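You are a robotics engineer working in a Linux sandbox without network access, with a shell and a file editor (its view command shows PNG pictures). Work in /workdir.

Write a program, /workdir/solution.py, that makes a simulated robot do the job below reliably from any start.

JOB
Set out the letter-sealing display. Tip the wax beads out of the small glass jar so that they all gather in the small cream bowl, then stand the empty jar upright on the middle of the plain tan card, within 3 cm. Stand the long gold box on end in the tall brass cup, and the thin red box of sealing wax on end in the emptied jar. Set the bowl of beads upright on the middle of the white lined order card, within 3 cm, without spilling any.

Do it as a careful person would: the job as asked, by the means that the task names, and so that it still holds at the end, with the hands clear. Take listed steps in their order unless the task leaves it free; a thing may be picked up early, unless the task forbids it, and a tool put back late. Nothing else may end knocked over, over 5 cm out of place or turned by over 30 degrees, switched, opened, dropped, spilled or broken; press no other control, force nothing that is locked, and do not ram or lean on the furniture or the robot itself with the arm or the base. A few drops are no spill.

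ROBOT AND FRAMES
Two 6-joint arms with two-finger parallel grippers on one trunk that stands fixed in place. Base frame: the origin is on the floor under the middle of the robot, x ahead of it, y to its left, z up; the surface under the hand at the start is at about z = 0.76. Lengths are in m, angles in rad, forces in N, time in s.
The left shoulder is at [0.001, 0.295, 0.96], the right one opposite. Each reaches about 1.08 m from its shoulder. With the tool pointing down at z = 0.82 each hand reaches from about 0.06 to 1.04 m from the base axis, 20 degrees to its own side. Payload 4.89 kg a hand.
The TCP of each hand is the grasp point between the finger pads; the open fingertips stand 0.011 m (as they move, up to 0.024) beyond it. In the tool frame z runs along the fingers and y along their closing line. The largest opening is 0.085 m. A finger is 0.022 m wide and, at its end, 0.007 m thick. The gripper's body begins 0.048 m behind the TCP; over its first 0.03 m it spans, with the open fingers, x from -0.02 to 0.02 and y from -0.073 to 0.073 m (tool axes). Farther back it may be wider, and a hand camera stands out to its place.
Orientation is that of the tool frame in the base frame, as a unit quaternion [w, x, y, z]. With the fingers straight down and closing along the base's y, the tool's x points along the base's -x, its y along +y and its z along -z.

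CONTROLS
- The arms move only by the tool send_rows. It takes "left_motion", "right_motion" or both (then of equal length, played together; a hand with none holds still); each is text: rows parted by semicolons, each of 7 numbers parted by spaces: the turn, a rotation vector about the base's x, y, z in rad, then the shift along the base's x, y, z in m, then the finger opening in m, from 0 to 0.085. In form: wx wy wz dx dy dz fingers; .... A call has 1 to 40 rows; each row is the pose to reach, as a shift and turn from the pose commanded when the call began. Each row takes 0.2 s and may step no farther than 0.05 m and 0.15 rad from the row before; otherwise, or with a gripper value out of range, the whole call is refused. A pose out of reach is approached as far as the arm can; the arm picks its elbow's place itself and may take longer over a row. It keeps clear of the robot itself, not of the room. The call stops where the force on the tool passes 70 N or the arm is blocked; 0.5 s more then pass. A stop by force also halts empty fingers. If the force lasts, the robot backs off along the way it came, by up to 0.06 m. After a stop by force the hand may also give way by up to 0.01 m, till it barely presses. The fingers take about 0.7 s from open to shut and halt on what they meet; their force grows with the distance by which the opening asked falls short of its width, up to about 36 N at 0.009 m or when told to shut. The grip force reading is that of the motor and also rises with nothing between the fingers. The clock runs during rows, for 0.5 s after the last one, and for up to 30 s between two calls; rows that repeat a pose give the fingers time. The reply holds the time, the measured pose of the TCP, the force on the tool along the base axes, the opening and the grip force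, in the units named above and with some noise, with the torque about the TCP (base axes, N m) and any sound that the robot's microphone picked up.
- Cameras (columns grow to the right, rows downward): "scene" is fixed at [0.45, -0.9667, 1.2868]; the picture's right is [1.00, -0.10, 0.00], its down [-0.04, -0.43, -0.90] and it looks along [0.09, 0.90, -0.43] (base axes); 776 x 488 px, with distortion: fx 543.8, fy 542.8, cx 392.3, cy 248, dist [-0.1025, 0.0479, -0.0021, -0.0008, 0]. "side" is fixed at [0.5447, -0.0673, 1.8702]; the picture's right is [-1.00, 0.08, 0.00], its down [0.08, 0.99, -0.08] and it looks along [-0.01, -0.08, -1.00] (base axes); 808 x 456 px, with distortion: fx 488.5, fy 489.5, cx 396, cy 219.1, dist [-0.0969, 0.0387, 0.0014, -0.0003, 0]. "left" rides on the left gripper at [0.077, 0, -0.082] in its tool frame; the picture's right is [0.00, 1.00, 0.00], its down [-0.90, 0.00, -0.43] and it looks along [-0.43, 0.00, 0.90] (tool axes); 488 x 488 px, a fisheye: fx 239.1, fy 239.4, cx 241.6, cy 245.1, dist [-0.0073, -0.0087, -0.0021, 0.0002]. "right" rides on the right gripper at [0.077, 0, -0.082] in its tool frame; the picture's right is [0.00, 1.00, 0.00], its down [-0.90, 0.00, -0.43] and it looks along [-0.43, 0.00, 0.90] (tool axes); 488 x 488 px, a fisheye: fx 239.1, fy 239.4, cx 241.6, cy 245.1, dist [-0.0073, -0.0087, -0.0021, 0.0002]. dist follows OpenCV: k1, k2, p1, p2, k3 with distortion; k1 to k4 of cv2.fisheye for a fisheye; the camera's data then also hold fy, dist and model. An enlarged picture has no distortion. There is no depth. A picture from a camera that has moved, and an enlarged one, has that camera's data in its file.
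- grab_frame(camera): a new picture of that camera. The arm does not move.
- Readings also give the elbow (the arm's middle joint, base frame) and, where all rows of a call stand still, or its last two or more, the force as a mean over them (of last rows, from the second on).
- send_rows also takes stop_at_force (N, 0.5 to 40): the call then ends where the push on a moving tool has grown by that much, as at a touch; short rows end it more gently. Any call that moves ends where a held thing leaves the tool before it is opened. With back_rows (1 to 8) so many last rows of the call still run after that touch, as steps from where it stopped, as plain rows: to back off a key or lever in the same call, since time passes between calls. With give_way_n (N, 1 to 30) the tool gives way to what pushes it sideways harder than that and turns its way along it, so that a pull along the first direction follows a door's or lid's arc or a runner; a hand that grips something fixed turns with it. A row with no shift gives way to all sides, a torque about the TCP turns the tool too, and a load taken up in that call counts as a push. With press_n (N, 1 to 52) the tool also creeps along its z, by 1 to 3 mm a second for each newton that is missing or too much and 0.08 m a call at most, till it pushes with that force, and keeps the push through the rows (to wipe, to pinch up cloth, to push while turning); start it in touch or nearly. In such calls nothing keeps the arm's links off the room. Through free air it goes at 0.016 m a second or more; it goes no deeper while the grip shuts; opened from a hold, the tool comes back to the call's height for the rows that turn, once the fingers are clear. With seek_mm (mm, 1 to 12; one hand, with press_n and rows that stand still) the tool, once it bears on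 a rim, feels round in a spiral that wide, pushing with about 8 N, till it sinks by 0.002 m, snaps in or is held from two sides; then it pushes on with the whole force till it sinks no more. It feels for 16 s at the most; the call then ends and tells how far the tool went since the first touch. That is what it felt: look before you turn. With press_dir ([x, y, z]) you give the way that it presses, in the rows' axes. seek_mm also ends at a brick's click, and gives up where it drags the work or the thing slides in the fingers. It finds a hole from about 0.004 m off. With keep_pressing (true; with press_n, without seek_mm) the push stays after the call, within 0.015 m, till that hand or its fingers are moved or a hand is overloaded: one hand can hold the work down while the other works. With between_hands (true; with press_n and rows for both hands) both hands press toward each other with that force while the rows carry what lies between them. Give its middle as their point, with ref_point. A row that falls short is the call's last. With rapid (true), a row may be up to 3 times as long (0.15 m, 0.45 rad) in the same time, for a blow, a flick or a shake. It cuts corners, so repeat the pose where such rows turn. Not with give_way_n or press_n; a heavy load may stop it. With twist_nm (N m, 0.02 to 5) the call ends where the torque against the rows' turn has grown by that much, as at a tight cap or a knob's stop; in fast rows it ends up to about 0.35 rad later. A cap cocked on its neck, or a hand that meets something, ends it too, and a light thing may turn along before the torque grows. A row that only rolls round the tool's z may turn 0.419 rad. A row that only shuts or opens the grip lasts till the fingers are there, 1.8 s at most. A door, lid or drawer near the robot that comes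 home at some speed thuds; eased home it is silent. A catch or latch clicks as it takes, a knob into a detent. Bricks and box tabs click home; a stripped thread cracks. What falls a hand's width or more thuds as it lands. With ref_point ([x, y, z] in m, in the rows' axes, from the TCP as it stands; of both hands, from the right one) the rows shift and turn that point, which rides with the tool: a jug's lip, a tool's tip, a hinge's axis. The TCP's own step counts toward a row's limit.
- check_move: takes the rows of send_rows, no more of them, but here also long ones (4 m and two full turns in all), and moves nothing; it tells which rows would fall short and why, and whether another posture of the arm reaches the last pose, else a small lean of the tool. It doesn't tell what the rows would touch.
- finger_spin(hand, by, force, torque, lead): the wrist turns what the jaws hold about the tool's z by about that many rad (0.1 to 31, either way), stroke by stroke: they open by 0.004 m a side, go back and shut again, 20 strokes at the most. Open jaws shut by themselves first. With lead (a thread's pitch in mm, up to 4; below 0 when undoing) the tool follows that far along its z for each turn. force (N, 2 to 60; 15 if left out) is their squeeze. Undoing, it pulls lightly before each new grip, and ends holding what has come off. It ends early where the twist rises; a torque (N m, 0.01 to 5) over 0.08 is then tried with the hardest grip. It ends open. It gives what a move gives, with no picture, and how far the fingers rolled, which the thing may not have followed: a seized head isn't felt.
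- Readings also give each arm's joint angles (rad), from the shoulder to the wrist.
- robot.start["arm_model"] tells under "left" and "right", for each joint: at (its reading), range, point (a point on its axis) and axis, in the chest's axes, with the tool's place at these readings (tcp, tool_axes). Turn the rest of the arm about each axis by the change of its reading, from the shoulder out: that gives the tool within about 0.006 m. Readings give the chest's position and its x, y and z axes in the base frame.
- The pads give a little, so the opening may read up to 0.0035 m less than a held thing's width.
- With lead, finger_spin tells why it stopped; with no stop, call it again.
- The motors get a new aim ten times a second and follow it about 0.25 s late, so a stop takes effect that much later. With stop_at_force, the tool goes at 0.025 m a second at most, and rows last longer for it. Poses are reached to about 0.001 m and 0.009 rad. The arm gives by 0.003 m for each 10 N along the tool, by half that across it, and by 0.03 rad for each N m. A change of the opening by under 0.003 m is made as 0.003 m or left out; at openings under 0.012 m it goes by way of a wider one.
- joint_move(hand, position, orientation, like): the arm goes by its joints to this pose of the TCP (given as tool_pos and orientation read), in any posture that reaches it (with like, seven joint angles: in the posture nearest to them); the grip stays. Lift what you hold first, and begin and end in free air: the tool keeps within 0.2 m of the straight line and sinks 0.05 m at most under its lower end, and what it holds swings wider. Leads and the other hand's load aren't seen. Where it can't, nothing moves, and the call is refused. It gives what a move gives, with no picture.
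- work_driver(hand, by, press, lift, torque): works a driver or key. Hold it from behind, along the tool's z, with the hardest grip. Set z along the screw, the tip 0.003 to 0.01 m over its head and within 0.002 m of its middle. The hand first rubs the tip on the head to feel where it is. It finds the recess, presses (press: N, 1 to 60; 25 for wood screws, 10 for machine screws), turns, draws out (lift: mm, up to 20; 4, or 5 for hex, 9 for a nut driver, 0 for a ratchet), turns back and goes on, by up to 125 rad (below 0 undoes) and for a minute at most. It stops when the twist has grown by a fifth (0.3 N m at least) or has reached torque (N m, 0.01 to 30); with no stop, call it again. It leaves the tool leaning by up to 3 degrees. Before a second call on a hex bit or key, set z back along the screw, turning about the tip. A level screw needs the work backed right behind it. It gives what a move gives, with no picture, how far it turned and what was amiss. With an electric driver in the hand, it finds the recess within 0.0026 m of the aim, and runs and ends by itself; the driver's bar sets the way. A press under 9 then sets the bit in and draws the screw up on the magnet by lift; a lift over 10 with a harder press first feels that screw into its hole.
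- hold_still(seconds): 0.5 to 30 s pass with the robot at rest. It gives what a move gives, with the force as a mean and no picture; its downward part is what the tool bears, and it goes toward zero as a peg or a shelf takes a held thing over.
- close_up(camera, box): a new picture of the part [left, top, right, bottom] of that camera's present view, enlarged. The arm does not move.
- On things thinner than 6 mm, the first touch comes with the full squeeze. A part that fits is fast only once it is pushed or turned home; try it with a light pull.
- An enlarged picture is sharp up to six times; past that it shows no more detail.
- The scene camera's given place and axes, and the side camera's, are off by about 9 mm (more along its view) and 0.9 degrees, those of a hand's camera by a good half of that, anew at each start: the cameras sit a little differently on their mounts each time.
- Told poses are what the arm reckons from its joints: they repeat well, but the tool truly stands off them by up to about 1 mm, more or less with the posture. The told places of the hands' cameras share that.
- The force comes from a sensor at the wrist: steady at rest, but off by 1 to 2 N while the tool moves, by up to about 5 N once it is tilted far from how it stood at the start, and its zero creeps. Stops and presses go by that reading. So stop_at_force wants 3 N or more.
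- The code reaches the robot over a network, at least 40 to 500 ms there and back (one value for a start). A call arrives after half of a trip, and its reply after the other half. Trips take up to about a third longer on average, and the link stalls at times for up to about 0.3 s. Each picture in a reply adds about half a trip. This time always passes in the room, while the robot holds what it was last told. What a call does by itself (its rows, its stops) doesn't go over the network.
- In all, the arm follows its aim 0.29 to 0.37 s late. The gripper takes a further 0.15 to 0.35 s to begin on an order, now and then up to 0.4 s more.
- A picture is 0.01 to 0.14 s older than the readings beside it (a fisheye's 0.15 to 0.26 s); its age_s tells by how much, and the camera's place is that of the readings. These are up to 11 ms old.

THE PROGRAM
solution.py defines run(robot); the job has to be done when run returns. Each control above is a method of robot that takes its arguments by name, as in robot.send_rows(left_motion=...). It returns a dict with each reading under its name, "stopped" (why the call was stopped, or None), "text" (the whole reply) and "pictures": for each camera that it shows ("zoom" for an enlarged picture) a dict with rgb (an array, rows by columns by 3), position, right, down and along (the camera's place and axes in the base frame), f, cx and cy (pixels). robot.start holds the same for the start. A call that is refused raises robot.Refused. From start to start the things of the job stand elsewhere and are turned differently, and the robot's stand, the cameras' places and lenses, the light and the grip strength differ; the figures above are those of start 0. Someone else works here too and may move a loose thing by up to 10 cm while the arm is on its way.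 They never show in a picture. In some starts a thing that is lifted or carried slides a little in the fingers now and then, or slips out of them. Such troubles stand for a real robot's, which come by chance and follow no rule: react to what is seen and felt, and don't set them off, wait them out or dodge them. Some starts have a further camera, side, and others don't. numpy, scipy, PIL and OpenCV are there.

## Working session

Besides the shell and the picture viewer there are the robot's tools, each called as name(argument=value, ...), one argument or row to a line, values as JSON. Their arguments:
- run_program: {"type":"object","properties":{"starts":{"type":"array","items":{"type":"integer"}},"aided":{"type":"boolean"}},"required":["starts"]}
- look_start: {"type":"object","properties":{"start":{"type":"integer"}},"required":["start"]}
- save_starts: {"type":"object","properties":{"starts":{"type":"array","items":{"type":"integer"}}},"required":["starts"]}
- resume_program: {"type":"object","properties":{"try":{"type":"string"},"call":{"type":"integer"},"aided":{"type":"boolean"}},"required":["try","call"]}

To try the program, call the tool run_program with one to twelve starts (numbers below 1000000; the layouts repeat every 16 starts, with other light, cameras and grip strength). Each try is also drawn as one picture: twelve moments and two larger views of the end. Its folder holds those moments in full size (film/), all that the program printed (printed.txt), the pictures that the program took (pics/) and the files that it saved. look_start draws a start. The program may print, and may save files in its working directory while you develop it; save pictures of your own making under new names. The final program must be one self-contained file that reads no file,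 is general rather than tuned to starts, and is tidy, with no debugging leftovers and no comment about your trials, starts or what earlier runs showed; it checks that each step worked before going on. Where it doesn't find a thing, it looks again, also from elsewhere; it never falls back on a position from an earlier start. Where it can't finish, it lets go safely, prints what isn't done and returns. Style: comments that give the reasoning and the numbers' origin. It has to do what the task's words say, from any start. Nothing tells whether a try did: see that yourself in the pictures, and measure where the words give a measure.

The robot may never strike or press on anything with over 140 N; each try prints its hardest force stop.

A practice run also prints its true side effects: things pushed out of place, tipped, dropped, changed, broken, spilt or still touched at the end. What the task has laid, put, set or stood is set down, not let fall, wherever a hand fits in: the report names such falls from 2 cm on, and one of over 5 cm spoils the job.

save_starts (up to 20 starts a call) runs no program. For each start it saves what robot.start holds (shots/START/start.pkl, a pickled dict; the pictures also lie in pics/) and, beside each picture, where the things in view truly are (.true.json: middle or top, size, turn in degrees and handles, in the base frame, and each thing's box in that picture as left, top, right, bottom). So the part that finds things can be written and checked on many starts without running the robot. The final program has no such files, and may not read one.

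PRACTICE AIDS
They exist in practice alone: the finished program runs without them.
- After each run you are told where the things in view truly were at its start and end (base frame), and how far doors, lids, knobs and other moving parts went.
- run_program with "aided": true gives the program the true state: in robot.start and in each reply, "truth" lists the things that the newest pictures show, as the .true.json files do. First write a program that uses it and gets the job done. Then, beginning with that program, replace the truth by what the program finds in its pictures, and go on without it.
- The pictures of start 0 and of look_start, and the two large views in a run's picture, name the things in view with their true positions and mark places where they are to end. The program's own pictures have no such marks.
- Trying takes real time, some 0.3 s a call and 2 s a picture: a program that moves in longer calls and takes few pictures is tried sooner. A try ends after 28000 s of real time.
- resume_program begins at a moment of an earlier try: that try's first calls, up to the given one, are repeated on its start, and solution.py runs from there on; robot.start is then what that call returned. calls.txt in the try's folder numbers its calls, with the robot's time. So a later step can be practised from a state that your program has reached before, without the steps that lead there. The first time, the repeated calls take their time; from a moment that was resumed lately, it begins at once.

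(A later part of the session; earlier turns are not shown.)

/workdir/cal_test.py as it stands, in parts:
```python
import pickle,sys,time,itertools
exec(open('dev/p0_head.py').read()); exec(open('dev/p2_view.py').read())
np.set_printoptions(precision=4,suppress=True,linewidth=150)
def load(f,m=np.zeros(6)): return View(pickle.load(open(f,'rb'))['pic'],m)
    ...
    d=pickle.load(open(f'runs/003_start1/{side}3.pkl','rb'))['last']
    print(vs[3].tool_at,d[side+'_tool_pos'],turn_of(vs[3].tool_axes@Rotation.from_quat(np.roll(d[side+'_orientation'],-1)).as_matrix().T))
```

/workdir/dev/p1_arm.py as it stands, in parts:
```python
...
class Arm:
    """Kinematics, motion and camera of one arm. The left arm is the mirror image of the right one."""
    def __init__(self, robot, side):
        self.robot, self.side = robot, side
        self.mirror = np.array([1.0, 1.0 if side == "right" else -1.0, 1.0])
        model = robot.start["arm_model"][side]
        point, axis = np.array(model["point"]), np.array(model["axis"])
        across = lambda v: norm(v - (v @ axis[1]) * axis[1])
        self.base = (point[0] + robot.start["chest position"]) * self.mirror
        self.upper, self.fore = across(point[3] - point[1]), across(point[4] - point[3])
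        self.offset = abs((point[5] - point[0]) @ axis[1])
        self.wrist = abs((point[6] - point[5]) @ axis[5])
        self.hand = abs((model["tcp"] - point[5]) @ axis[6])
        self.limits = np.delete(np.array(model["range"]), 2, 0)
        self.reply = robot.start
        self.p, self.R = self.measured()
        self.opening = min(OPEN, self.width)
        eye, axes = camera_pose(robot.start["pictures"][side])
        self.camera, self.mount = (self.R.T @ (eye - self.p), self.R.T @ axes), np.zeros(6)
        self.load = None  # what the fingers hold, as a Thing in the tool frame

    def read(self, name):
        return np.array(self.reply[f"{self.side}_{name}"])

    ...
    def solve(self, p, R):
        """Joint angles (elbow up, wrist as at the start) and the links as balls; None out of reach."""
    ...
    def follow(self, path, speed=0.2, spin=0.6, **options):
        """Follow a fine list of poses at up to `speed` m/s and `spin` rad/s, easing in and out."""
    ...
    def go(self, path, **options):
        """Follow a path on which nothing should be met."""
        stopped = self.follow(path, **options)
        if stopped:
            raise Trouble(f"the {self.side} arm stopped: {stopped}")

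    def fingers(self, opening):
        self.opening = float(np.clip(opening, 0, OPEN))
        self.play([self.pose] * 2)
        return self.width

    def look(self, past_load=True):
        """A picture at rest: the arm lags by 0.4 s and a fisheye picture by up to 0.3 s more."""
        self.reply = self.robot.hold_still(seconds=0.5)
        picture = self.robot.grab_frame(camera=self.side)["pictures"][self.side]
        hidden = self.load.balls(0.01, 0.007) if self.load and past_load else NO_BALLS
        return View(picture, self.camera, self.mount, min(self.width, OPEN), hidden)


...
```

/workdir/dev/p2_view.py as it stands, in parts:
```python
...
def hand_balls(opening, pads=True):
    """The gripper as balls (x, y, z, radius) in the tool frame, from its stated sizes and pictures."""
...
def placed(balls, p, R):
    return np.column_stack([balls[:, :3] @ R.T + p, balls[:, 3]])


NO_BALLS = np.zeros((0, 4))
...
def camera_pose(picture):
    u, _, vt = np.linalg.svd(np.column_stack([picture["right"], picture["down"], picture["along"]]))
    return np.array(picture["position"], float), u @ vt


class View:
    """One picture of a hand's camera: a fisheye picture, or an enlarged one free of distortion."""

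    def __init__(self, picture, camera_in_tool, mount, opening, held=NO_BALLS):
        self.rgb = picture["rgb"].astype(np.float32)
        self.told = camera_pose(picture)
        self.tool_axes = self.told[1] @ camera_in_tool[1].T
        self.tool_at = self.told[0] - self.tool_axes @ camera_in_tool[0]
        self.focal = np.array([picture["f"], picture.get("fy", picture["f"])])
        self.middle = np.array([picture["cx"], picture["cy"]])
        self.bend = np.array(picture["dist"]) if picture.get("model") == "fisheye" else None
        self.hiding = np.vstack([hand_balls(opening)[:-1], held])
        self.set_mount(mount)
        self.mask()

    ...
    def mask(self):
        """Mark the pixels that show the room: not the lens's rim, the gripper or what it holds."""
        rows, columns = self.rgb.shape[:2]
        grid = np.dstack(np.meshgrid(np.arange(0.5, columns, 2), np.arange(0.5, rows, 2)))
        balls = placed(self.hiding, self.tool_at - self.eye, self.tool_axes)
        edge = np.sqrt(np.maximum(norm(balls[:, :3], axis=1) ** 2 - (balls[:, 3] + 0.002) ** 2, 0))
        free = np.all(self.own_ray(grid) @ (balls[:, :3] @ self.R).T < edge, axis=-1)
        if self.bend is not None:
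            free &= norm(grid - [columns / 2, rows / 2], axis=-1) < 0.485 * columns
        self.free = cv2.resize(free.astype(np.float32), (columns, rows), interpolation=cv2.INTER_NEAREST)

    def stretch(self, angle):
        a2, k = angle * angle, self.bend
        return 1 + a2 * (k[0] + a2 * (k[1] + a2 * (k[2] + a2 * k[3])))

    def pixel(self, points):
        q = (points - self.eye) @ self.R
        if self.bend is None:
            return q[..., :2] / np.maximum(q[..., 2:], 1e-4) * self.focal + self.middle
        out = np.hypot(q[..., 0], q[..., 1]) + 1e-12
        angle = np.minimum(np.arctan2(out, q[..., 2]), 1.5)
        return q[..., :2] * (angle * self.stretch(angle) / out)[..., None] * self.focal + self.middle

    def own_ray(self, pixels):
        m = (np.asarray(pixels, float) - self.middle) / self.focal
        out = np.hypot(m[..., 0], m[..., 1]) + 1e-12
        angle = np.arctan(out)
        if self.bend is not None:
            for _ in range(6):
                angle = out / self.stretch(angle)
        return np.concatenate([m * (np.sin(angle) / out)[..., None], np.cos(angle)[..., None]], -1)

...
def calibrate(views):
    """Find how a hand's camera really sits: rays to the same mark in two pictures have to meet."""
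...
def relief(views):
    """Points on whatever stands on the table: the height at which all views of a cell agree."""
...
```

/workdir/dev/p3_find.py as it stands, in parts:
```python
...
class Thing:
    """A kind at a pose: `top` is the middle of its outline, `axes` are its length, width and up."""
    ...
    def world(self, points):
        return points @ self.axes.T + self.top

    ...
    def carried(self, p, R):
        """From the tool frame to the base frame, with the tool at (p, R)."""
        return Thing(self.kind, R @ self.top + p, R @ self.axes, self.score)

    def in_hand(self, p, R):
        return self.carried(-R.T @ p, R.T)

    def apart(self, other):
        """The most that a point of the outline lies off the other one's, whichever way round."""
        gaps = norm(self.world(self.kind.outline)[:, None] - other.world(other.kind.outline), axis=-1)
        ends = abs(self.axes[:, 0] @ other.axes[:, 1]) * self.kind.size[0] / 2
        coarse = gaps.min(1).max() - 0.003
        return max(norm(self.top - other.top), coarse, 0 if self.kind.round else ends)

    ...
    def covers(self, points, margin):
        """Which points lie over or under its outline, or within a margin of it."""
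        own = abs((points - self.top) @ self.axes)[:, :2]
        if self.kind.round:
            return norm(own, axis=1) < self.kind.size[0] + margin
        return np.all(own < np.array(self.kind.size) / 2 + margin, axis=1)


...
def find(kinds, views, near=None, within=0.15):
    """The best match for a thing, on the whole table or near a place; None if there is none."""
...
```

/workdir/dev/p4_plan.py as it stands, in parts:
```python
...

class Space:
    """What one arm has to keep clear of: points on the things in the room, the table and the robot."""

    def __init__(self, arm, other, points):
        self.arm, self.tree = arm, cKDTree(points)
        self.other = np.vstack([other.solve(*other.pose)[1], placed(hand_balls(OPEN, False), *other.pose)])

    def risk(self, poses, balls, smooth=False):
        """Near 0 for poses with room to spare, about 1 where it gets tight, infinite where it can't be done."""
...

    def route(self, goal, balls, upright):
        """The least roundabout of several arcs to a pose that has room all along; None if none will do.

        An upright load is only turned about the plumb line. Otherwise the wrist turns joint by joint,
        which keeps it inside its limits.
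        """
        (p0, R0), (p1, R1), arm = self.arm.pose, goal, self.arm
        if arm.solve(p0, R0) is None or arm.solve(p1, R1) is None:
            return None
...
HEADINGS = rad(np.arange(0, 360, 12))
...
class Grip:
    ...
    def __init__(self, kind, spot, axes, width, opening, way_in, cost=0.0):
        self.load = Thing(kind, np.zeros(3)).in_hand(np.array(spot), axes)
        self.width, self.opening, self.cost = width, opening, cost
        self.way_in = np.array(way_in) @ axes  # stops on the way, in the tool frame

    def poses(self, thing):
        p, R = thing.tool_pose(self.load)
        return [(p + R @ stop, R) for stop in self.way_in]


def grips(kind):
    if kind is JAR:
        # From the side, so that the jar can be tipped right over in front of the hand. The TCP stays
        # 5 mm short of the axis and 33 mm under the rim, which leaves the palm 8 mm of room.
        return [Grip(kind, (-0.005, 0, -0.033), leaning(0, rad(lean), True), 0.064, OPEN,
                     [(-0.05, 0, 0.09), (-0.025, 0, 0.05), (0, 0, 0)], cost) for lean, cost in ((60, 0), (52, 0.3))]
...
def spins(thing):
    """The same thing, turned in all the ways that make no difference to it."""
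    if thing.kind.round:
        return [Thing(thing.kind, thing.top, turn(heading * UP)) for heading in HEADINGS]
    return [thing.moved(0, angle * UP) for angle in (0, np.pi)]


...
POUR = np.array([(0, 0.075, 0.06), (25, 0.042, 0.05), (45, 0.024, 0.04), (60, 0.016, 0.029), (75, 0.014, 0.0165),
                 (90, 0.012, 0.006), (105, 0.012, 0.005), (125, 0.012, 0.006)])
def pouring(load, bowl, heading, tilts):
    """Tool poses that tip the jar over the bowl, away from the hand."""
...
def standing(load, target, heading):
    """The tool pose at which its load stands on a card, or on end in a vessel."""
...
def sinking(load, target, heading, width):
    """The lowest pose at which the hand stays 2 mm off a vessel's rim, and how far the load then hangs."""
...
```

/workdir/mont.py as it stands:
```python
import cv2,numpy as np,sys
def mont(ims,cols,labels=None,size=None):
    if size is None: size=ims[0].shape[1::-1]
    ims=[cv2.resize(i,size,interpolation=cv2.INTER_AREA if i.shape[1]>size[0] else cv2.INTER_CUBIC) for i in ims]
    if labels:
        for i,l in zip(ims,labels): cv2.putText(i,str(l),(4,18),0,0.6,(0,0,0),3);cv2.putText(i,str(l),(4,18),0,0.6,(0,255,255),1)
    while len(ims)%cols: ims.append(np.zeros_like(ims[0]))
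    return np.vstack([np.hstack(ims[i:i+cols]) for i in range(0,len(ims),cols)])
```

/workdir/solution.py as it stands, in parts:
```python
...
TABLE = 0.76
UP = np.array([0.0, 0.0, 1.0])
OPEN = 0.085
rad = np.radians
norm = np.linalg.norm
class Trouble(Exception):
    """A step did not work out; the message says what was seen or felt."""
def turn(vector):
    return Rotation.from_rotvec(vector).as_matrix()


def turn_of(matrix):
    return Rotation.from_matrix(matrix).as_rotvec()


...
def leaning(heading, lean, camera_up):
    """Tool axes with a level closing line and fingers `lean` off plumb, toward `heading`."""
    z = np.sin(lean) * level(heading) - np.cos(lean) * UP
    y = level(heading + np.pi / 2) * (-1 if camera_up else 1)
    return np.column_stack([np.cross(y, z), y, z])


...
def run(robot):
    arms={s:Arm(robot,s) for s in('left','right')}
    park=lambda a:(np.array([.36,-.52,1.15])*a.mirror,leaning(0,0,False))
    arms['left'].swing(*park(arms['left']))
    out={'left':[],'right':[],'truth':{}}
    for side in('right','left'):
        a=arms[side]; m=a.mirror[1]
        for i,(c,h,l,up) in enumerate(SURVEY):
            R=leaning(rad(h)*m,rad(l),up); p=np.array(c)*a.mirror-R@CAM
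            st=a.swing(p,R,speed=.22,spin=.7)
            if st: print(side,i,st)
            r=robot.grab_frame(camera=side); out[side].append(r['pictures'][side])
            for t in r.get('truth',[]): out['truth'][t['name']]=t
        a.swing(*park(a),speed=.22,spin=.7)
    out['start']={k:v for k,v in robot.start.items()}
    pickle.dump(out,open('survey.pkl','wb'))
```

```bash
cd /workdir && python - <<'E'
s=open('dev/p2_view.py').read()
a=s.index("    def __init__(self, picture"); b=s.index("    def stretch")
s=s[:a]+'''    def __init__(self, picture, camera_in_tool, mount, opening):
        self.rgb = picture["rgb"].astype(np.float32)
        self.told = camera_pose(picture)
        self.tool_axes = self.told[1] @ camera_in_tool[1].T
        self.tool_at = self.told[0] - self.tool_axes @ camera_in_tool[0]
        self.focal = np.array([picture["f"], picture.get("fy", picture["f"])])
        self.middle = np.array([picture["cx"], picture["cy"]])
        self.bend = np.array(picture["dist"])
        self.hand = hand_balls(opening)[:-1]
        self.set_mount(mount)
        self.mask()

    def set_mount(self, mount):
        """Correct the told pose by a turn and a shift in the camera's own axes."""
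        self.R = self.told[1] @ turn(mount[:3])
        self.eye = self.told[0] + self.told[1] @ mount[3:]

    def mask(self, load=None):
        """Mark the pixels that show the room: not the lens's rim, the gripper or a load in it."""
        rows, columns = self.rgb.shape[:2]
        grid = np.dstack(np.meshgrid(np.arange(0.5, columns, 2), np.arange(0.5, rows, 2)))
        hiding = np.vstack([self.hand, load.balls(0.008, 0.003) if load else NO_BALLS])
        balls = placed(hiding, self.tool_at - self.eye, self.tool_axes)
        edge = np.sqrt(np.maximum(norm(balls[:, :3], axis=1) ** 2 - (balls[:, 3] + 0.002) ** 2, 0))
        free = np.all(self.own_ray(grid) @ (balls[:, :3] @ self.R).T < edge, axis=-1)
        free &= norm(grid - [columns / 2, rows / 2], axis=-1) < 0.485 * columns
        self.free = cv2.resize(free.astype(np.float32), (columns, rows), interpolation=cv2.INTER_NEAREST)

'''+s[b:]
s=s.replace('''        if self.bend is None:
            return q[..., :2] / np.maximum(q[..., 2:], 1e-4) * self.focal + self.middle
''','').replace('''        if self.bend is not None:
            for _ in range(6):
                angle = out / self.stretch(angle)
''','''        for _ in range(6):
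            angle = out / self.stretch(angle)
''').replace("One picture of a hand's camera: a fisheye picture, or an enlarged one free of distortion.","One picture of a hand's fisheye camera.")
open('dev/p2_view.py','w').write(s)
s=open('dev/p1_arm.py').read()
s=s.replace("def look(self, past_load=True):","def look(self):").replace('''        hidden = self.load.balls(0.01, 0.007) if self.load and past_load else NO_BALLS
''','').replace("min(self.width, OPEN), hidden)","min(self.width, OPEN))")
s=s.replace("self.load = None  # what the fingers hold, as a Thing in the tool frame","self.grip = self.load = None  # how the fingers hold what, the latter as a Thing in the tool frame")
open('dev/p1_arm.py','w').write(s)
s=open('dev/p4_plan.py').read()
s=s.replace('''        self.other = np.vstack([other.solve(*other.pose)[1], placed(hand_balls(OPEN, False), *other.pose)])
''','''        self.other = np.vstack([other.solve(*parked(other))[1], placed(hand_balls(OPEN, False), *parked(other))])
''').replace('''class Space:''','''def parked(arm):
    """Where an arm waits while the other one works: high up, out at its own side."""
    return np.array([0.36, -0.52, 1.15]) * arm.mirror, leaning(0, 0, False)


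class Space:''')
open('dev/p4_plan.py','w').write(s)
E
cat > dev/p5_job.py <<'E'


# ---------------------------------------------------------------- the job

KINDS = {"jar": [JAR], "bowl": [BOWL], "cup": [CUP], "tan card": [TAN_CARD], "order card": [ORDER_CARD],
         "gold box": GOLD_BOX, "red box": RED_BOX}

# Where the right hand's camera looks over the table from (the left one's is mirrored): its place, the
# hand's heading and lean in degrees, and whether the camera is on top. The turns between the views
# are what shows how the camera sits.
SURVEY = [((0.36, -0.25, 1.14), 0, 0, False), ((0.42, -0.04, 1.12), 20, 0, False),
          ((0.60, -0.20, 1.12), 0, 8, False), ((0.60, -0.06, 1.12), -70, 20, True),
          ((0.84, -0.08, 1.10), -10, 32, True), ((0.86, -0.22, 1.10), 45, 32, True),
          ((0.76, -0.14, 1.12), 70, 25, True), ((0.52, -0.16, 1.12), 110, 25, True)]


def cheapest(options):
    return min(options, key=lambda option: option[0])


class Job:
    def __init__(self, robot):
        self.arms = [Arm(robot, side) for side in ("right", "left")]
        self.things = {}
        self.clutter = np.array([[0.6, 0.0, 0.0]])

    # ---- moving about

    def other(self, arm):
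        return self.arms[arm is self.arms[0]]

    def space(self, arm, *without):
        things = [thing for name, thing in self.things.items() if name not in without and thing.kind.height > 0.005]
        return Space(arm, self.other(arm), np.vstack([self.clutter] + [t.balls(0.005, 0)[:, :3] for t in things]))

    def travel(self, arm, goal):
        """Go to a pose through free air; the other arm makes way first."""
        other = self.other(arm)
        if norm(other.p - parked(other)[0]) > 0.01:
            self.fly(other, parked(other))
        self.fly(arm, goal)

    def fly(self, arm, goal):
        balls = np.vstack([hand_balls(arm.opening), arm.load.balls(0.025, 0.002) if arm.load else NO_BALLS])
        upright = bool(arm.load and arm.load.kind.round)
        path = self.space(arm).route(goal, balls, upright)
        if path is None:
            raise Trouble(f"the {arm.side} arm has no free way")
        arm.go(path, **(dict(speed=0.1, spin=0.45) if upright else dict(speed=0.2, spin=0.7)))

    # ---- looking

    def survey(self):
        """Look the table over with both hands, to find the things and what stands in the way."""
        views = []
        for arm in self.arms:
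            own = []
            for place, heading, lean, camera_up in SURVEY:
                R = leaning(rad(heading) * arm.mirror[1], rad(lean), camera_up)
                self.travel(arm, (np.array(place) * arm.mirror - R @ arm.camera[0], R))
                own.append(arm.look())
            arm.mount = calibrate(own)
            views += own
        self.take_in(views)

    def take_in(self, views):
        for name, kinds in KINDS.items():
            thing = find(kinds, views)
            if thing is None:
                raise Trouble(f"the {name} isn't to be seen")
            self.things[name] = thing
            #DBG
            note("found", name, thing)
            #END
        points = relief(views)
        for thing in self.things.values():
            if thing.kind.height > 0.005:
                own = thing.covers(points, 0.012 if thing.kind.round else 0.008)
                points = points[~(own & (points[:, 2] < thing.top[2] + (0.02 if thing.kind.round else 0.006)))]
        # Everything stands on the table: fill in under each point.
        columns = [points[points[:, 2] > TABLE + drop] - drop * UP for drop in np.arange(0, 0.18, 0.008)]
        self.clutter = np.vstack(columns)

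    def spot(self, view, name):
        """A thing as this view shows it: where it was, else near there; None if it shows neither."""
        thing = fit(self.things[name], view)
        if thing.score < SURE:
            thing = find(KINDS[name], [view], near=thing.top)
        #DBG
        note("spot", name, thing, view)
        #END
        return thing

    def check_load(self, arm):
        """Measure how the load lies in the fingers now; returns the view, with the load masked out."""
        view = arm.look()
        if abs(arm.width - arm.grip.width) > 0.006:
            raise Trouble(f"the {arm.load.kind.name} slipped out of the fingers")
        x, y, z = view.tool_axes.T
        zero = np.zeros(3)
        freedoms = np.array([(*x, *zero), (*z, *zero), (*zero, *y)])
        if arm.load.kind is BOWL:
            freedoms = np.eye(6)[:5]
        seen = fit(arm.load.carried(view.tool_at, view.tool_axes), view, freedoms)
        #DBG
        note("held", None, seen, view, arm.load.carried(view.tool_at, view.tool_axes))
        #END
        if seen.score > 0.4:
            arm.load = seen.in_hand(view.tool_at, view.tool_axes)
        view.mask(arm.load)
        return view

    # ---- choosing

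    def best_pour(self, space, load, near=None):
        """(cost, heading) of the best way to pour."""
        balls = np.vstack([hand_balls(0.064), load.balls(0.03, 0.002)])
        ways = [(heading, pouring(load, self.things["bowl"], heading, POUR[:, 0])) for heading in HEADINGS]
        return cheapest((space.risk(poses, balls) + space.detour(poses[0], near), heading) for heading, poses in ways)

    def best_stand(self, space, grip, load, target, near=None):
        """(cost, heading) of the best way to stand a load on or in its target, and to get away again."""
        balls = hand_balls(grip.opening)
        options = []
        for heading in HEADINGS:
            p, R = standing(load, target, heading)
            hang = options[0][2] if options else sinking(load, target, heading, grip.width)[2]
            poses = grip.way_out(p + hang * UP, R)
            options.append((space.risk(poses, balls) + space.detour(poses[0], near) + 60 * hang, heading, hang))
        return cheapest(options)[:2]

    def best_grasp(self, name, target):
        """(cost, arm, grip, the thing turned to suit) of the best way to take a thing to its target."""
        thing, options = self.things[name], []
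        for arm in self.arms:
            here, there = self.space(arm, name), self.space(arm, name, target)
            for grip in grips(thing.kind):
                later, heading = self.best_stand(there, grip, grip.load, self.things[target])
                after = standing(grip.load, self.things[target], heading)
                if name == "jar" and not self.poured:
                    pour, heading = self.best_pour(self.space(arm, name, "bowl"), grip.load)
                    later, after = later + pour, pouring(grip.load, self.things["bowl"], heading, [0])[0]
                for spun in spins(thing):
                    poses = grip.poses(spun)
                    cost = here.risk(poses, hand_balls(grip.opening)) + here.detour(poses[-1], after)
                    options.append((cost + grip.cost + later, arm, grip, spun))
        return cheapest(options)

    # ---- handling

    def take(self, name, target):
        """Grasp a thing and lift it. It may be moved meanwhile, so look again at each stop on the way in."""
        for _ in range(4):
            cost, arm, grip, thing = self.best_grasp(name, target)
            #DBG
            note("grasp", name, cost, arm, grip, thing)
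            #END
            if cost == np.inf:
                raise Trouble(f"there is no room to take the {name}")
            self.travel(arm, grip.poses(thing)[0])
            arm.fingers(grip.opening)
            if self.close_in(arm, name, grip, thing):
                break
        else:
            raise Trouble(f"the {name} didn't stay where it was seen")
        width = arm.fingers(0)
        #DBG
        note("width", width, arm.read("grip_force"))
        #END
        if not -0.004 < width - grip.width < 0.004:
            arm.fingers(grip.opening)
            arm.go(grip.poses(self.things[name])[::-1], speed=0.05)
            raise Trouble(f"the fingers closed to {1000 * width:.0f} mm on the {name}")
        arm.opening = max(0.0, width - 0.01)
        arm.grip, arm.load = grip, grip.load
        del self.things[name]
        self.check_load(arm)
        arm.go([(arm.p + (0.022 if thing.kind.round else 0.07) * UP, arm.R)], speed=0.04)
        self.check_load(arm)
        return arm

    def close_in(self, arm, name, grip, thing):
        """Bring the open fingers round a thing; backs out and returns False if it isn't where it was."""
        way_back = [arm.pose]
        for stop in range(1, len(grip.way_in)):
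            seen = self.spot(arm.look(), name)
            if seen is None and stop == 1:
                raise Trouble(f"the {name} is gone")
            if seen is not None:
                self.things[name] = seen
                if seen.kind is not thing.kind or seen.apart(thing) > 0.008:
                    break
                thing = cheapest((norm(turn_of(spun.axes @ thing.axes.T)), spun) for spun in spins(seen))[1]
            goal = grip.poses(thing)[stop]
            if stop < len(grip.way_in) - 1:
                arm.go([goal], speed=0.06)
                way_back.append(goal)
            elif arm.follow([goal], speed=0.02, stop_at_force=4):
                break
        else:
            self.things[name] = thing
            return True
        arm.go(way_back[::-1], speed=0.05)
        return False

    def pour(self, arm):
        for _ in range(4):
            cost, heading = self.best_pour(self.space(arm, "bowl"), arm.load, arm.pose)
            #DBG
            note("pour", cost, np.degrees(heading))
            #END
            if cost == np.inf:
                raise Trouble("there is no room to pour")
            self.travel(arm, pouring(arm.load, self.things["bowl"], heading, [0])[0])
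            seen = self.spot(self.check_load(arm), "bowl")
            if seen is None:
                raise Trouble("the bowl is gone")
            moved, self.things["bowl"] = seen.apart(self.things["bowl"]), seen
            if moved < 0.01:
                break
        way = lambda first, last: pouring(arm.load, self.things["bowl"], heading, np.linspace(first, last, 13))
        arm.go(way(0, 45), speed=0.06, spin=0.3)
        self.things["bowl"] = self.spot(self.check_load(arm), "bowl") or self.things["bowl"]
        arm.go(way(45, 85), speed=0.03, spin=0.1)
        #DBG
        self.check_load(arm)
        #END
        arm.go(way(85, 125), speed=0.03, spin=0.1)
        self.check_load(arm)
        arm.go(way(125, 0), speed=0.08, spin=0.45)
        self.check_load(arm)
        self.poured = True

    def put(self, arm, name, target):
        """Stand the load on or in its target, let go and draw back."""
        grip, boxed = arm.grip, not arm.load.kind.round
        for _ in range(4):
            cost, heading = self.best_stand(self.space(arm, target), grip, arm.load, self.things[target], arm.pose)
            #DBG
            note("stand", cost, np.degrees(heading))
            #END
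            if cost == np.inf:
                raise Trouble(f"there is no room to set down the {name}")
            p, R = standing(arm.load, self.things[target], heading)
            rise = self.things[target].kind.height + 0.015 if boxed else 0.025
            self.travel(arm, (p + rise * UP, R))
            view = self.check_load(arm)
            seen = self.spot(view, target) if boxed else self.things[target]
            if seen is None:
                raise Trouble(f"the {target} is gone")
            moved, self.things[target] = seen.apart(self.things[target]), seen
            if moved < 0.01:
                break
        p, R = standing(arm.load, self.things[target], heading)
        arm.go([(p + rise * UP, R)], speed=0.04)
        low, _, hang = sinking(arm.load, self.things[target], heading, grip.width)
        stopped = arm.follow([(low + 0.006 * UP, R)], speed=0.02, stop_at_force=4)
        stopped = stopped or arm.follow([(low - (0 if hang > 0.002 else 0.004) * UP, R)], speed=0.005, stop_at_force=3)
        #DBG
        note("down", stopped, "hang", hang, "height", arm.p[2] - p[2], arm.read("wrist_force"))
        self.check_load(arm)
        #END
        self.things[name] = arm.load.carried(*arm.pose)
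        arm.grip = arm.load = None
        arm.fingers(grip.release)
        arm.go(grip.way_out(*arm.pose)[1:], speed=0.04)
        #DBG
        note("left", name, self.things[name], arm.look())
        #END

    def work(self):
        self.poured = False
        self.survey()
        arm = self.take("jar", "tan card")
        self.pour(arm)
        self.put(arm, "jar", "tan card")
        for name, target in (("gold box", "cup"), ("red box", "jar"), ("bowl", "order card")):
            arm = self.take(name, target)
            self.put(arm, name, target)
        self.travel(arm, parked(arm))


def run(robot):
    try:
        Job(robot).work()
    except Trouble as trouble:
        print("Not done:", trouble)
E
python - <<'E'
s=open('/workdir/dev/p4_plan.py').read()
s=s.replace('''        return [(p + R @ stop, R) for stop in self.way_in]
''','''        return [(p + R @ stop, R) for stop in self.way_in]

    def way_out(self, p, R):
        """The way from a load that was let go: back as the hand came, but straight up off a box in a vessel."""
        if self.load.kind.round:
            return [(p + R @ stop, R) for stop in self.way_in[::-1]]
        return [(p + rise * UP, R) for rise in (0, 0.05, 0.11)]
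''').replace('''        self.width, self.opening, self.cost = width, opening, cost
''','''        self.width, self.opening, self.cost = width, opening, cost
        self.release = opening if kind.round else width + 0.008
''').replace('''    def route(self''','''    def detour(self, pose, other):
        """A small cost for how far the joints have to turn between two poses."""
        ends = [self.arm.solve(*end) for end in (pose, other or pose)]
        return 0.1 * norm(ends[0][0] - ends[1][0]) if all(ends) else 0.0

    def route(self''')
open('/workdir/dev/p4_plan.py','w').write(s)
E
cat > dev/dbg.py <<'E'


# DEV ONLY
import pickle, time
np.set_printoptions(precision=4, suppress=True, linewidth=170)
TRUE = {'jar':'wax bead jar','bowl':'small bowl','cup':'brass cup','tan card':'kraft card','order card':'order card','gold box':'gold sticker box','red box':'sealing wax box'}
KNAME = {'glass jar':'jar','cream bowl':'bowl','brass cup':'cup'}
LOG, TRUTH, STATE = [], {}, {'n': 0, 't': 0}
def middle(t):
    return t.top - t.axes[:, 2] * (t.kind.height - 0.004 if t.kind is CUP else t.kind.height / 2)
def off(t):
    T = TRUTH.get(TRUE[KNAME.get(t.kind.name, t.kind.name)])
    if not T: return ''
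    return ' err[%.1f %.1f %.1f] tilt %s' % (*(1000 * (middle(t) - T.get('centre', T.get('top')))), T.get('tilt'))
def ser(t):
    if t is None: return None
    return (t.kind.name, t.kind.size, t.kind.height, t.top, t.axes, t.score)
def say(*a):
    open('log.txt', 'a').write('#%d t%.0f ' % (STATE['n'], STATE['t']) + ' '.join(str(x) for x in a) + '\n')
def note(what, *a):
    if what in ('found', 'spot', 'held', 'left'):
        name, t = a[:2]
        extra = ''
        if what == 'held':
            extra = ' d[%.1f %.1f %.1f] turn %.1f' % (*(1000 * (middle(t) - middle(a[3]))), np.degrees(norm(turn_of(t.axes @ a[3].axes.T))))
        say(what, name or t.kind.name, 'NONE' if t is None else '%s %.2f' % (middle(t), t.score) + off(t) + extra)
        if len(a) > 2:
            v = a[2]
            LOG.append(dict(what=what, name=name, n=STATE['n'], thing=ser(t), prior=ser(a[3]) if len(a) > 3 else None, truth=dict(TRUTH),
                            view={k: (x.astype(np.uint8) if k in ('rgb', 'free') else x) for k, x in v.__dict__.items()}))
    elif what == 'grasp':
        name, cost, arm, grip, thing = a
        p, R = grip.poses(thing)[-1]
        say('grasp', name, 'cost %.2f' % cost, arm.side, 'head %.0f lean %.0f open %.3f' % (np.degrees(np.arctan2(thing.axes[1, 0], thing.axes[0, 0])), np.degrees(np.arccos(-R[2, 2])), grip.opening), p)
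    else:
        say(what, *[('%.4f' % x if isinstance(x, float) else x) for x in a])
class Spy:
    def __init__(self, robot): self.r = robot; self.start = robot.start; self.Refused = robot.Refused
    def __getattr__(self, k):
        def call(**kw):
            out = getattr(self.r, k)(**kw)
            STATE['n'] += 1; STATE['t'] = out.get('time', STATE['t'])
            for t in out.get('truth', []): TRUTH[t['name']] = t
            if out.get('stopped'): say('STOP', k, out['stopped'])
            for line in out.get('text', '').splitlines():
                if 'sound' in line.lower() or 'heard' in line.lower(): say('SOUND', line)
            return out
        return call
_run = run
def run(robot):
    try: _run(Spy(robot))
    finally:
        say('end'); pickle.dump(LOG, open('log.pkl', 'wb'))
E
cat > build.py <<'E'
import re,sys
s=''.join(open(f'dev/{f}.py').read() for f in ['p0_head','p2_view','p3_find','p1_arm','p4_plan','p5_job'])
if 'final' in sys.argv: s=re.sub(r' *#DBG\n.*?#END\n','',s,flags=re.S)
else: s+=open('dev/dbg.py').read()
open('solution.py','w').write(s); compile(s,'solution.py','exec'); print(s.count('\n'),'lines')
E
python build.py
cat > ds.py <<'E'
import pickle,glob,os,time,sys
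for f in ['p0_head','p2_view','p3_find','p1_arm','p4_plan','p5_job','dbg']: exec(compile(open(f'dev/{f}.py').read(),f,'exec'))
from mont import mont
def say(*a): pass
FS=sorted(glob.glob('runs/00[45]*/survey.pkl'))
def cam_in_tool(st,side):
    c,R=camera_pose(st['pictures'][side]); T=Rotation.from_quat(np.roll(st[side+'_orientation'],-1)).as_matrix()
    return T.T@(c-st[side+'_tool_pos']),T.T@R
def get(f):
    d=pickle.load(open(f,'rb')); vs=[]; c=f.replace('survey.pkl','mounts.pkl')
    ms=pickle.load(open(c,'rb')) if os.path.exists(c) else {}
    for side in('right','left'):
        v=[View(p,cam_in_tool(d['start'],side),ms.get(side,np.zeros(6)),OPEN) for p in d[side]]
        if side not in ms: ms[side]=calibrate(v)
        vs+=v
    pickle.dump(ms,open(c,'wb'))
    return vs,d['truth']
ALLK=[JAR,BOWL,CUP,TAN_CARD,ORDER_CARD]+GOLD_BOX+RED_BOX
def unser(t):
    if t is None: return None
    k=[k for k in ALLK if k.name==t[0] and k.size==t[1]] or [k for k in ALLK if k.name==t[0]]
    return Thing(k[0],t[3],t[4],t[5])
class Fake:
    def __init__(s,start): s.start=start
def job_of(f):
    c=f.replace('survey.pkl','job.pkl'); d=pickle.load(open(f,'rb')); j=Job(Fake(d['start'])); j.poured=False
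    if not os.path.exists(c):
        j.take_in(get(f)[0]); pickle.dump(({n:ser(t) for n,t in j.things.items()},j.clutter),open(c,'wb'))
    th,j.clutter=pickle.load(open(c,'rb')); j.things={n:unser(t) for n,t in th.items()}
    return j
def view_of(e):
    v=View.__new__(View); v.__dict__.update(e['view']); v.rgb=v.rgb.astype(np.float32); v.free=v.free.astype(np.float32); return v
E
cat > t5.py <<'E'
from ds import *
D=np.degrees
for f in FS[int(sys.argv[1])::int(sys.argv[2])]:
    j=job_of(f); s=f.split('/')[1][9:].ljust(3); t0=time.time()
    for name,target in(('jar','tan card'),('gold box','cup'),('red box','jar'),('bowl','order card')):
        c,arm,g,t=j.best_grasp(name,target); sp=j.space(arm,name); r=sp.risk(g.poses(t),hand_balls(g.opening)); R=g.poses(t)[-1][1]
        s+=' |%s %s %.1f h%.0f l%.0f o%.0f r%.1f g%.0f'%(name[0],arm.side[0],c,D(np.arctan2(t.axes[1,0],t.axes[0,0])),D(np.arccos(-R[2,2])),1000*g.opening,r,1000*sp.last[1].min() if r<np.inf else 0)
        near=g.poses(t)[-1]
        if name=='jar':
            c,h=j.best_pour(j.space(arm,name,'bowl'),g.load,near); s+=' P%.1f h%.0f'%(c,D(h)); near=pouring(g.load,j.things['bowl'],h,[0])[0]
        c,h=j.best_stand(j.space(arm,name,target),g,g.load,j.things[target],near); s+=' S%.1f h%.0f'%(c,D(h))
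        if name=='gold box': s+=' hang%.0f'%(1000*sinking(g.load,j.things[target],h,g.width)[2])
        j.things[name]=g.load.carried(*standing(g.load,j.things[target],h))
    print(s,'%.0fs'%(time.time()-t0),flush=True)
E
export OMP_NUM_THREADS=1; (python t5.py 0 2 > v/o0.txt 2>&1 & python t5.py 1 2 > v/o1.txt 2>&1; wait); cat v/o0.txt v/o1.txt
```

```text
1143 lines
0   |j r 0.2 h-108 l60 o85 r0.1 g20 P0.1 h300 S0.2 h300 |g r 3.6 h-2 l22 o52 r1.9 g-0 S1.6 h192 hang17 |r r 0.9 h97 l22 o28 r0.6 g5 S0.3 h108 |b l 0.1 h144 l17 o20 r0.0 g30 S0.1 h156 2s
3   |j r 0.3 h96 l60 o85 r0.0 g37 P0.3 h96 S0.2 h132 |g r 5.6 h96 l29 o52 r4.7 g-4 S0.9 h192 hang9 |r r 3.9 h0 l22 o21 r3.4 g-2 S0.3 h300 |b r 0.1 h-24 l17 o20 r0.0 g30 S0.1 h288 3s
11  |j r inf h0 l60 o85 rinf g0 Pinf h0 S0.3 h312 |g l 4.1 h-94 l36 o45 r3.1 g-2 S0.7 h156 hang7 |r r inf h0 l22 o21 rinf g0 S0.3 h312 |b r 0.1 h-60 l17 o20 r0.0 g30 S0.1 h252 4s
14  |j r inf h0 l60 o85 r1.3 g1 Pinf h0 S0.4 h324 |g r inf h89 l22 o45 rinf g0 S1.5 h180 hang12 |r r inf h-2 l22 o21 rinf g0 S0.1 h252 |b r 0.2 h-84 l17 o20 r0.1 g17 S0.1 h240 3s
17  |j r 0.3 h-132 l60 o85 r0.0 g35 P0.3 h180 S0.2 h132 |g r inf h-1 l22 o45 rinf g0 S1.6 h204 hang12 |r r 3.7 h-0 l22 o28 r3.3 g-3 S0.4 h252 |b r 0.1 h-168 l17 o20 r0.0 g30 S0.1 h156 3s
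5   |j l 0.3 h-156 l60 o85 r0.0 g35 P0.2 h252 S0.2 h120 |g r inf h178 l22 o45 rinf g0 S1.3 h192 hang12 |r r inf h0 l22 o21 rinf g0 S0.1 h252 |b r 0.1 h-84 l17 o20 r0.0 g30 S0.1 h240 3s
7   |j r 0.3 h-132 l60 o85 r0.0 g37 P0.3 h264 S0.2 h300 |g r inf h-2 l22 o45 rinf g0 S1.3 h192 hang12 |r r 4.4 h1 l22 o28 r4.0 g-4 S0.3 h312 |b r 0.1 h-24 l17 o20 r0.0 g30 S0.1 h288 3s
2   |j r 0.2 h108 l60 o85 r0.0 g37 P0.1 h108 S0.1 h132 |g r inf h-2 l22 o45 rinf g0 S1.4 h192 hang12 |r r 3.3 h0 l22 o28 r2.9 g-2 S0.3 h312 |b r 0.1 h-24 l17 o20 r0.0 g30 S0.1 h288 3s
10  |j r 0.2 h132 l60 o85 r0.0 g37 P0.1 h96 S0.1 h132 |g r 3.1 h88 l29 o45 r2.0 g-2 S0.9 h192 hang9 |r r 3.7 h-0 l22 o21 r3.1 g-2 S0.3 h300 |b r 0.1 h144 l17 o20 r0.0 g30 S0.1 h144 4s
13  |j l 0.5 h180 l60 o85 r0.2 g14 P0.2 h180 S0.1 h132 |g r inf h-1 l22 o45 rinf g0 S1.6 h204 hang12 |r r 4.5 h-0 l22 o28 r3.9 g-3 S0.4 h312 |b r 0.1 h-24 l17 o20 r0.0 g30 S0.1 h300 3s
15  |j r 0.4 h180 l60 o85 r0.0 g37 P0.3 h180 S0.2 h132 |g r inf h-2 l22 o45 rinf g0 S1.5 h192 hang12 |r r 2.0 h86 l22 o21 r1.3 g0 S0.3 h120 |b r 0.1 h-12 l17 o20 r0.0 g30 S0.1 h300 3s
4   |j r 0.2 h132 l60 o85 r0.0 g36 P0.1 h120 S0.2 h132 |g r inf h-2 l22 o45 rinf g0 S1.6 h204 hang12 |r r 4.7 h-0 l22 o28 r4.0 g-3 S0.4 h312 |b l 0.1 h156 l17 o20 r0.0 g30 S0.1 h156 3s
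6   |j l 0.3 h-168 l60 o85 r0.0 g31 P0.2 h240 S0.1 h240 |g r 3.0 h101 l22 o52 r1.3 g3 S1.7 h192 hang12 |r r inf h0 l22 o21 rinf g0 S0.1 h252 |b r 0.1 h-84 l17 o20 r0.0 g30 S0.1 h240 3s
9   |j r 0.5 h96 l60 o85 r0.1 g24 P0.2 h96 S0.2 h120 |g r inf h-2 l22 o45 rinf g0 S1.6 h204 hang12 |r r 4.7 h-0 l29 o21 r3.9 g-3 S0.3 h312 |b r 0.1 h168 l17 o20 r0.0 g30 S0.1 h156 3s
```

```bash
cd /workdir && cat > t6.py <<'E'
from ds import *
def plot(j,c,half,balls=None,S=600):
    im=np.zeros((S,S,3),np.uint8); k=S/(2*half)
    px=lambda p:(int((c[1]+half-p[1])*k),int((c[0]+half-p[0])*k))
    col=lambda z:tuple(int(x) for x in cv2.applyColorMap(np.uint8([[np.clip((z-.76)/.13*255,0,255)]]),cv2.COLORMAP_JET)[0,0])
    P=j.clutter[np.argsort(j.clutter[:,2])]
    for p in P[(abs(P[:,:2]-c[:2])<half).all(1)]: cv2.circle(im,px(p),max(1,int(k*.001)),col(p[2]),-1)
    for t in j.things.values():
        for p in t.world(t.kind.outline): cv2.circle(im,px(p),1,(255,255,255),-1)
    if balls is not None:
        for b in balls:
            if b[2]-b[3]<.83: cv2.circle(im,px(b),int(b[3]*k),col(b[2]-b[3]),1)
    return im
if __name__=='__main__':
  ims=[];lab=[]
  for f in FS:
    n=f.split('/')[1][9:]
    if n in('11','14'): j=job_of(f); ims.append(plot(j,np.array([.62,0]),.48)); lab.append(n)
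    if n in('17','5','14','6'):
        j=job_of(f); name='red box' if n=='6' else 'gold box'; t=j.things[name]; t=[s for s in spins(t) if s.axes[0,0]+s.axes[1,0]>0][0]
        g=grips(t.kind)[2]; b=placed(hand_balls(g.opening),*g.poses(t)[-1]); ims.append(plot(j,t.top,.1,b)); lab.append(n)
        for arm in j.arms:
            sp=j.space(arm,name); sp.last=None; r=sp.risk(g.poses(t),hand_balls(g.opening)); print(n,arm.side,r,sp.last and (sp.last[0],np.round(sp.last[1]*1000).astype(int)))
  cv2.imwrite('v/a.png',mont(ims,3,lab))
E
python t6.py
```

```text
14 right inf (np.float64(0.6332448856695019), array([  0,  -6, -12, -15,  -9,   8,  15,  11,   8,  11,  18,  16,  13,  14,  19,  18,  18,   9,  16,  35,  14,  35,   5,   8,  12,  16,   2,   4,   7,  11,   0,   1,
         3,   6,  -8,  14,  45,  71,   0,  47, 344, 304, 264,  80,  59, 171, 182]))
14 left inf None
17 right inf (np.float64(0.44978040967060684), array([ -4,  -1,  16,  13,  36,   8,  10,   6,   3,  11,  16,  12,   8,  14,  21,  17,  13, -10,  -2,  -1,  13,   0,   0,   0,   0,   0,   0,   0,   0,   0,   0,   0,
         0,   0,  29,  40,  38,  37,  42,  73, 348, 299, 250, 201, 140,  64,  46]))
17 left inf (np.float64(0.10992079457009574), array([ -4,  -1,  16,  13,  36,   8,  10,   6,   3,  11,  16,  12,   8,  14,  21,  17,  13, -10,  -2,  -1,  13,   0,   0,   0,   0,   0,   0,   0,   0,   0,   0,   0,
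         0,   0,  29,  40,  38,  37,  42,  73, 441, 369, 295,  76,   6,  23,  46]))
5 right inf (np.float64(0.29342529522794836), array([ -5,  -1,  17,  10,  32,   8,   4,   1,  -2,  11,   9,   5,   1,  14,  14,  10,   6, -10,  -2,  12,   2,  16,  -2,  -1,  -2,  -2,  -1,  -1,  -2,  -2,  -1,  -1,
        -1,  -2, -24, -25, -10,  14,  -9,  46, 265, 238, 210, 183, 143, 143,  40]))
5 left inf None
6 right inf None
6 left inf None
```

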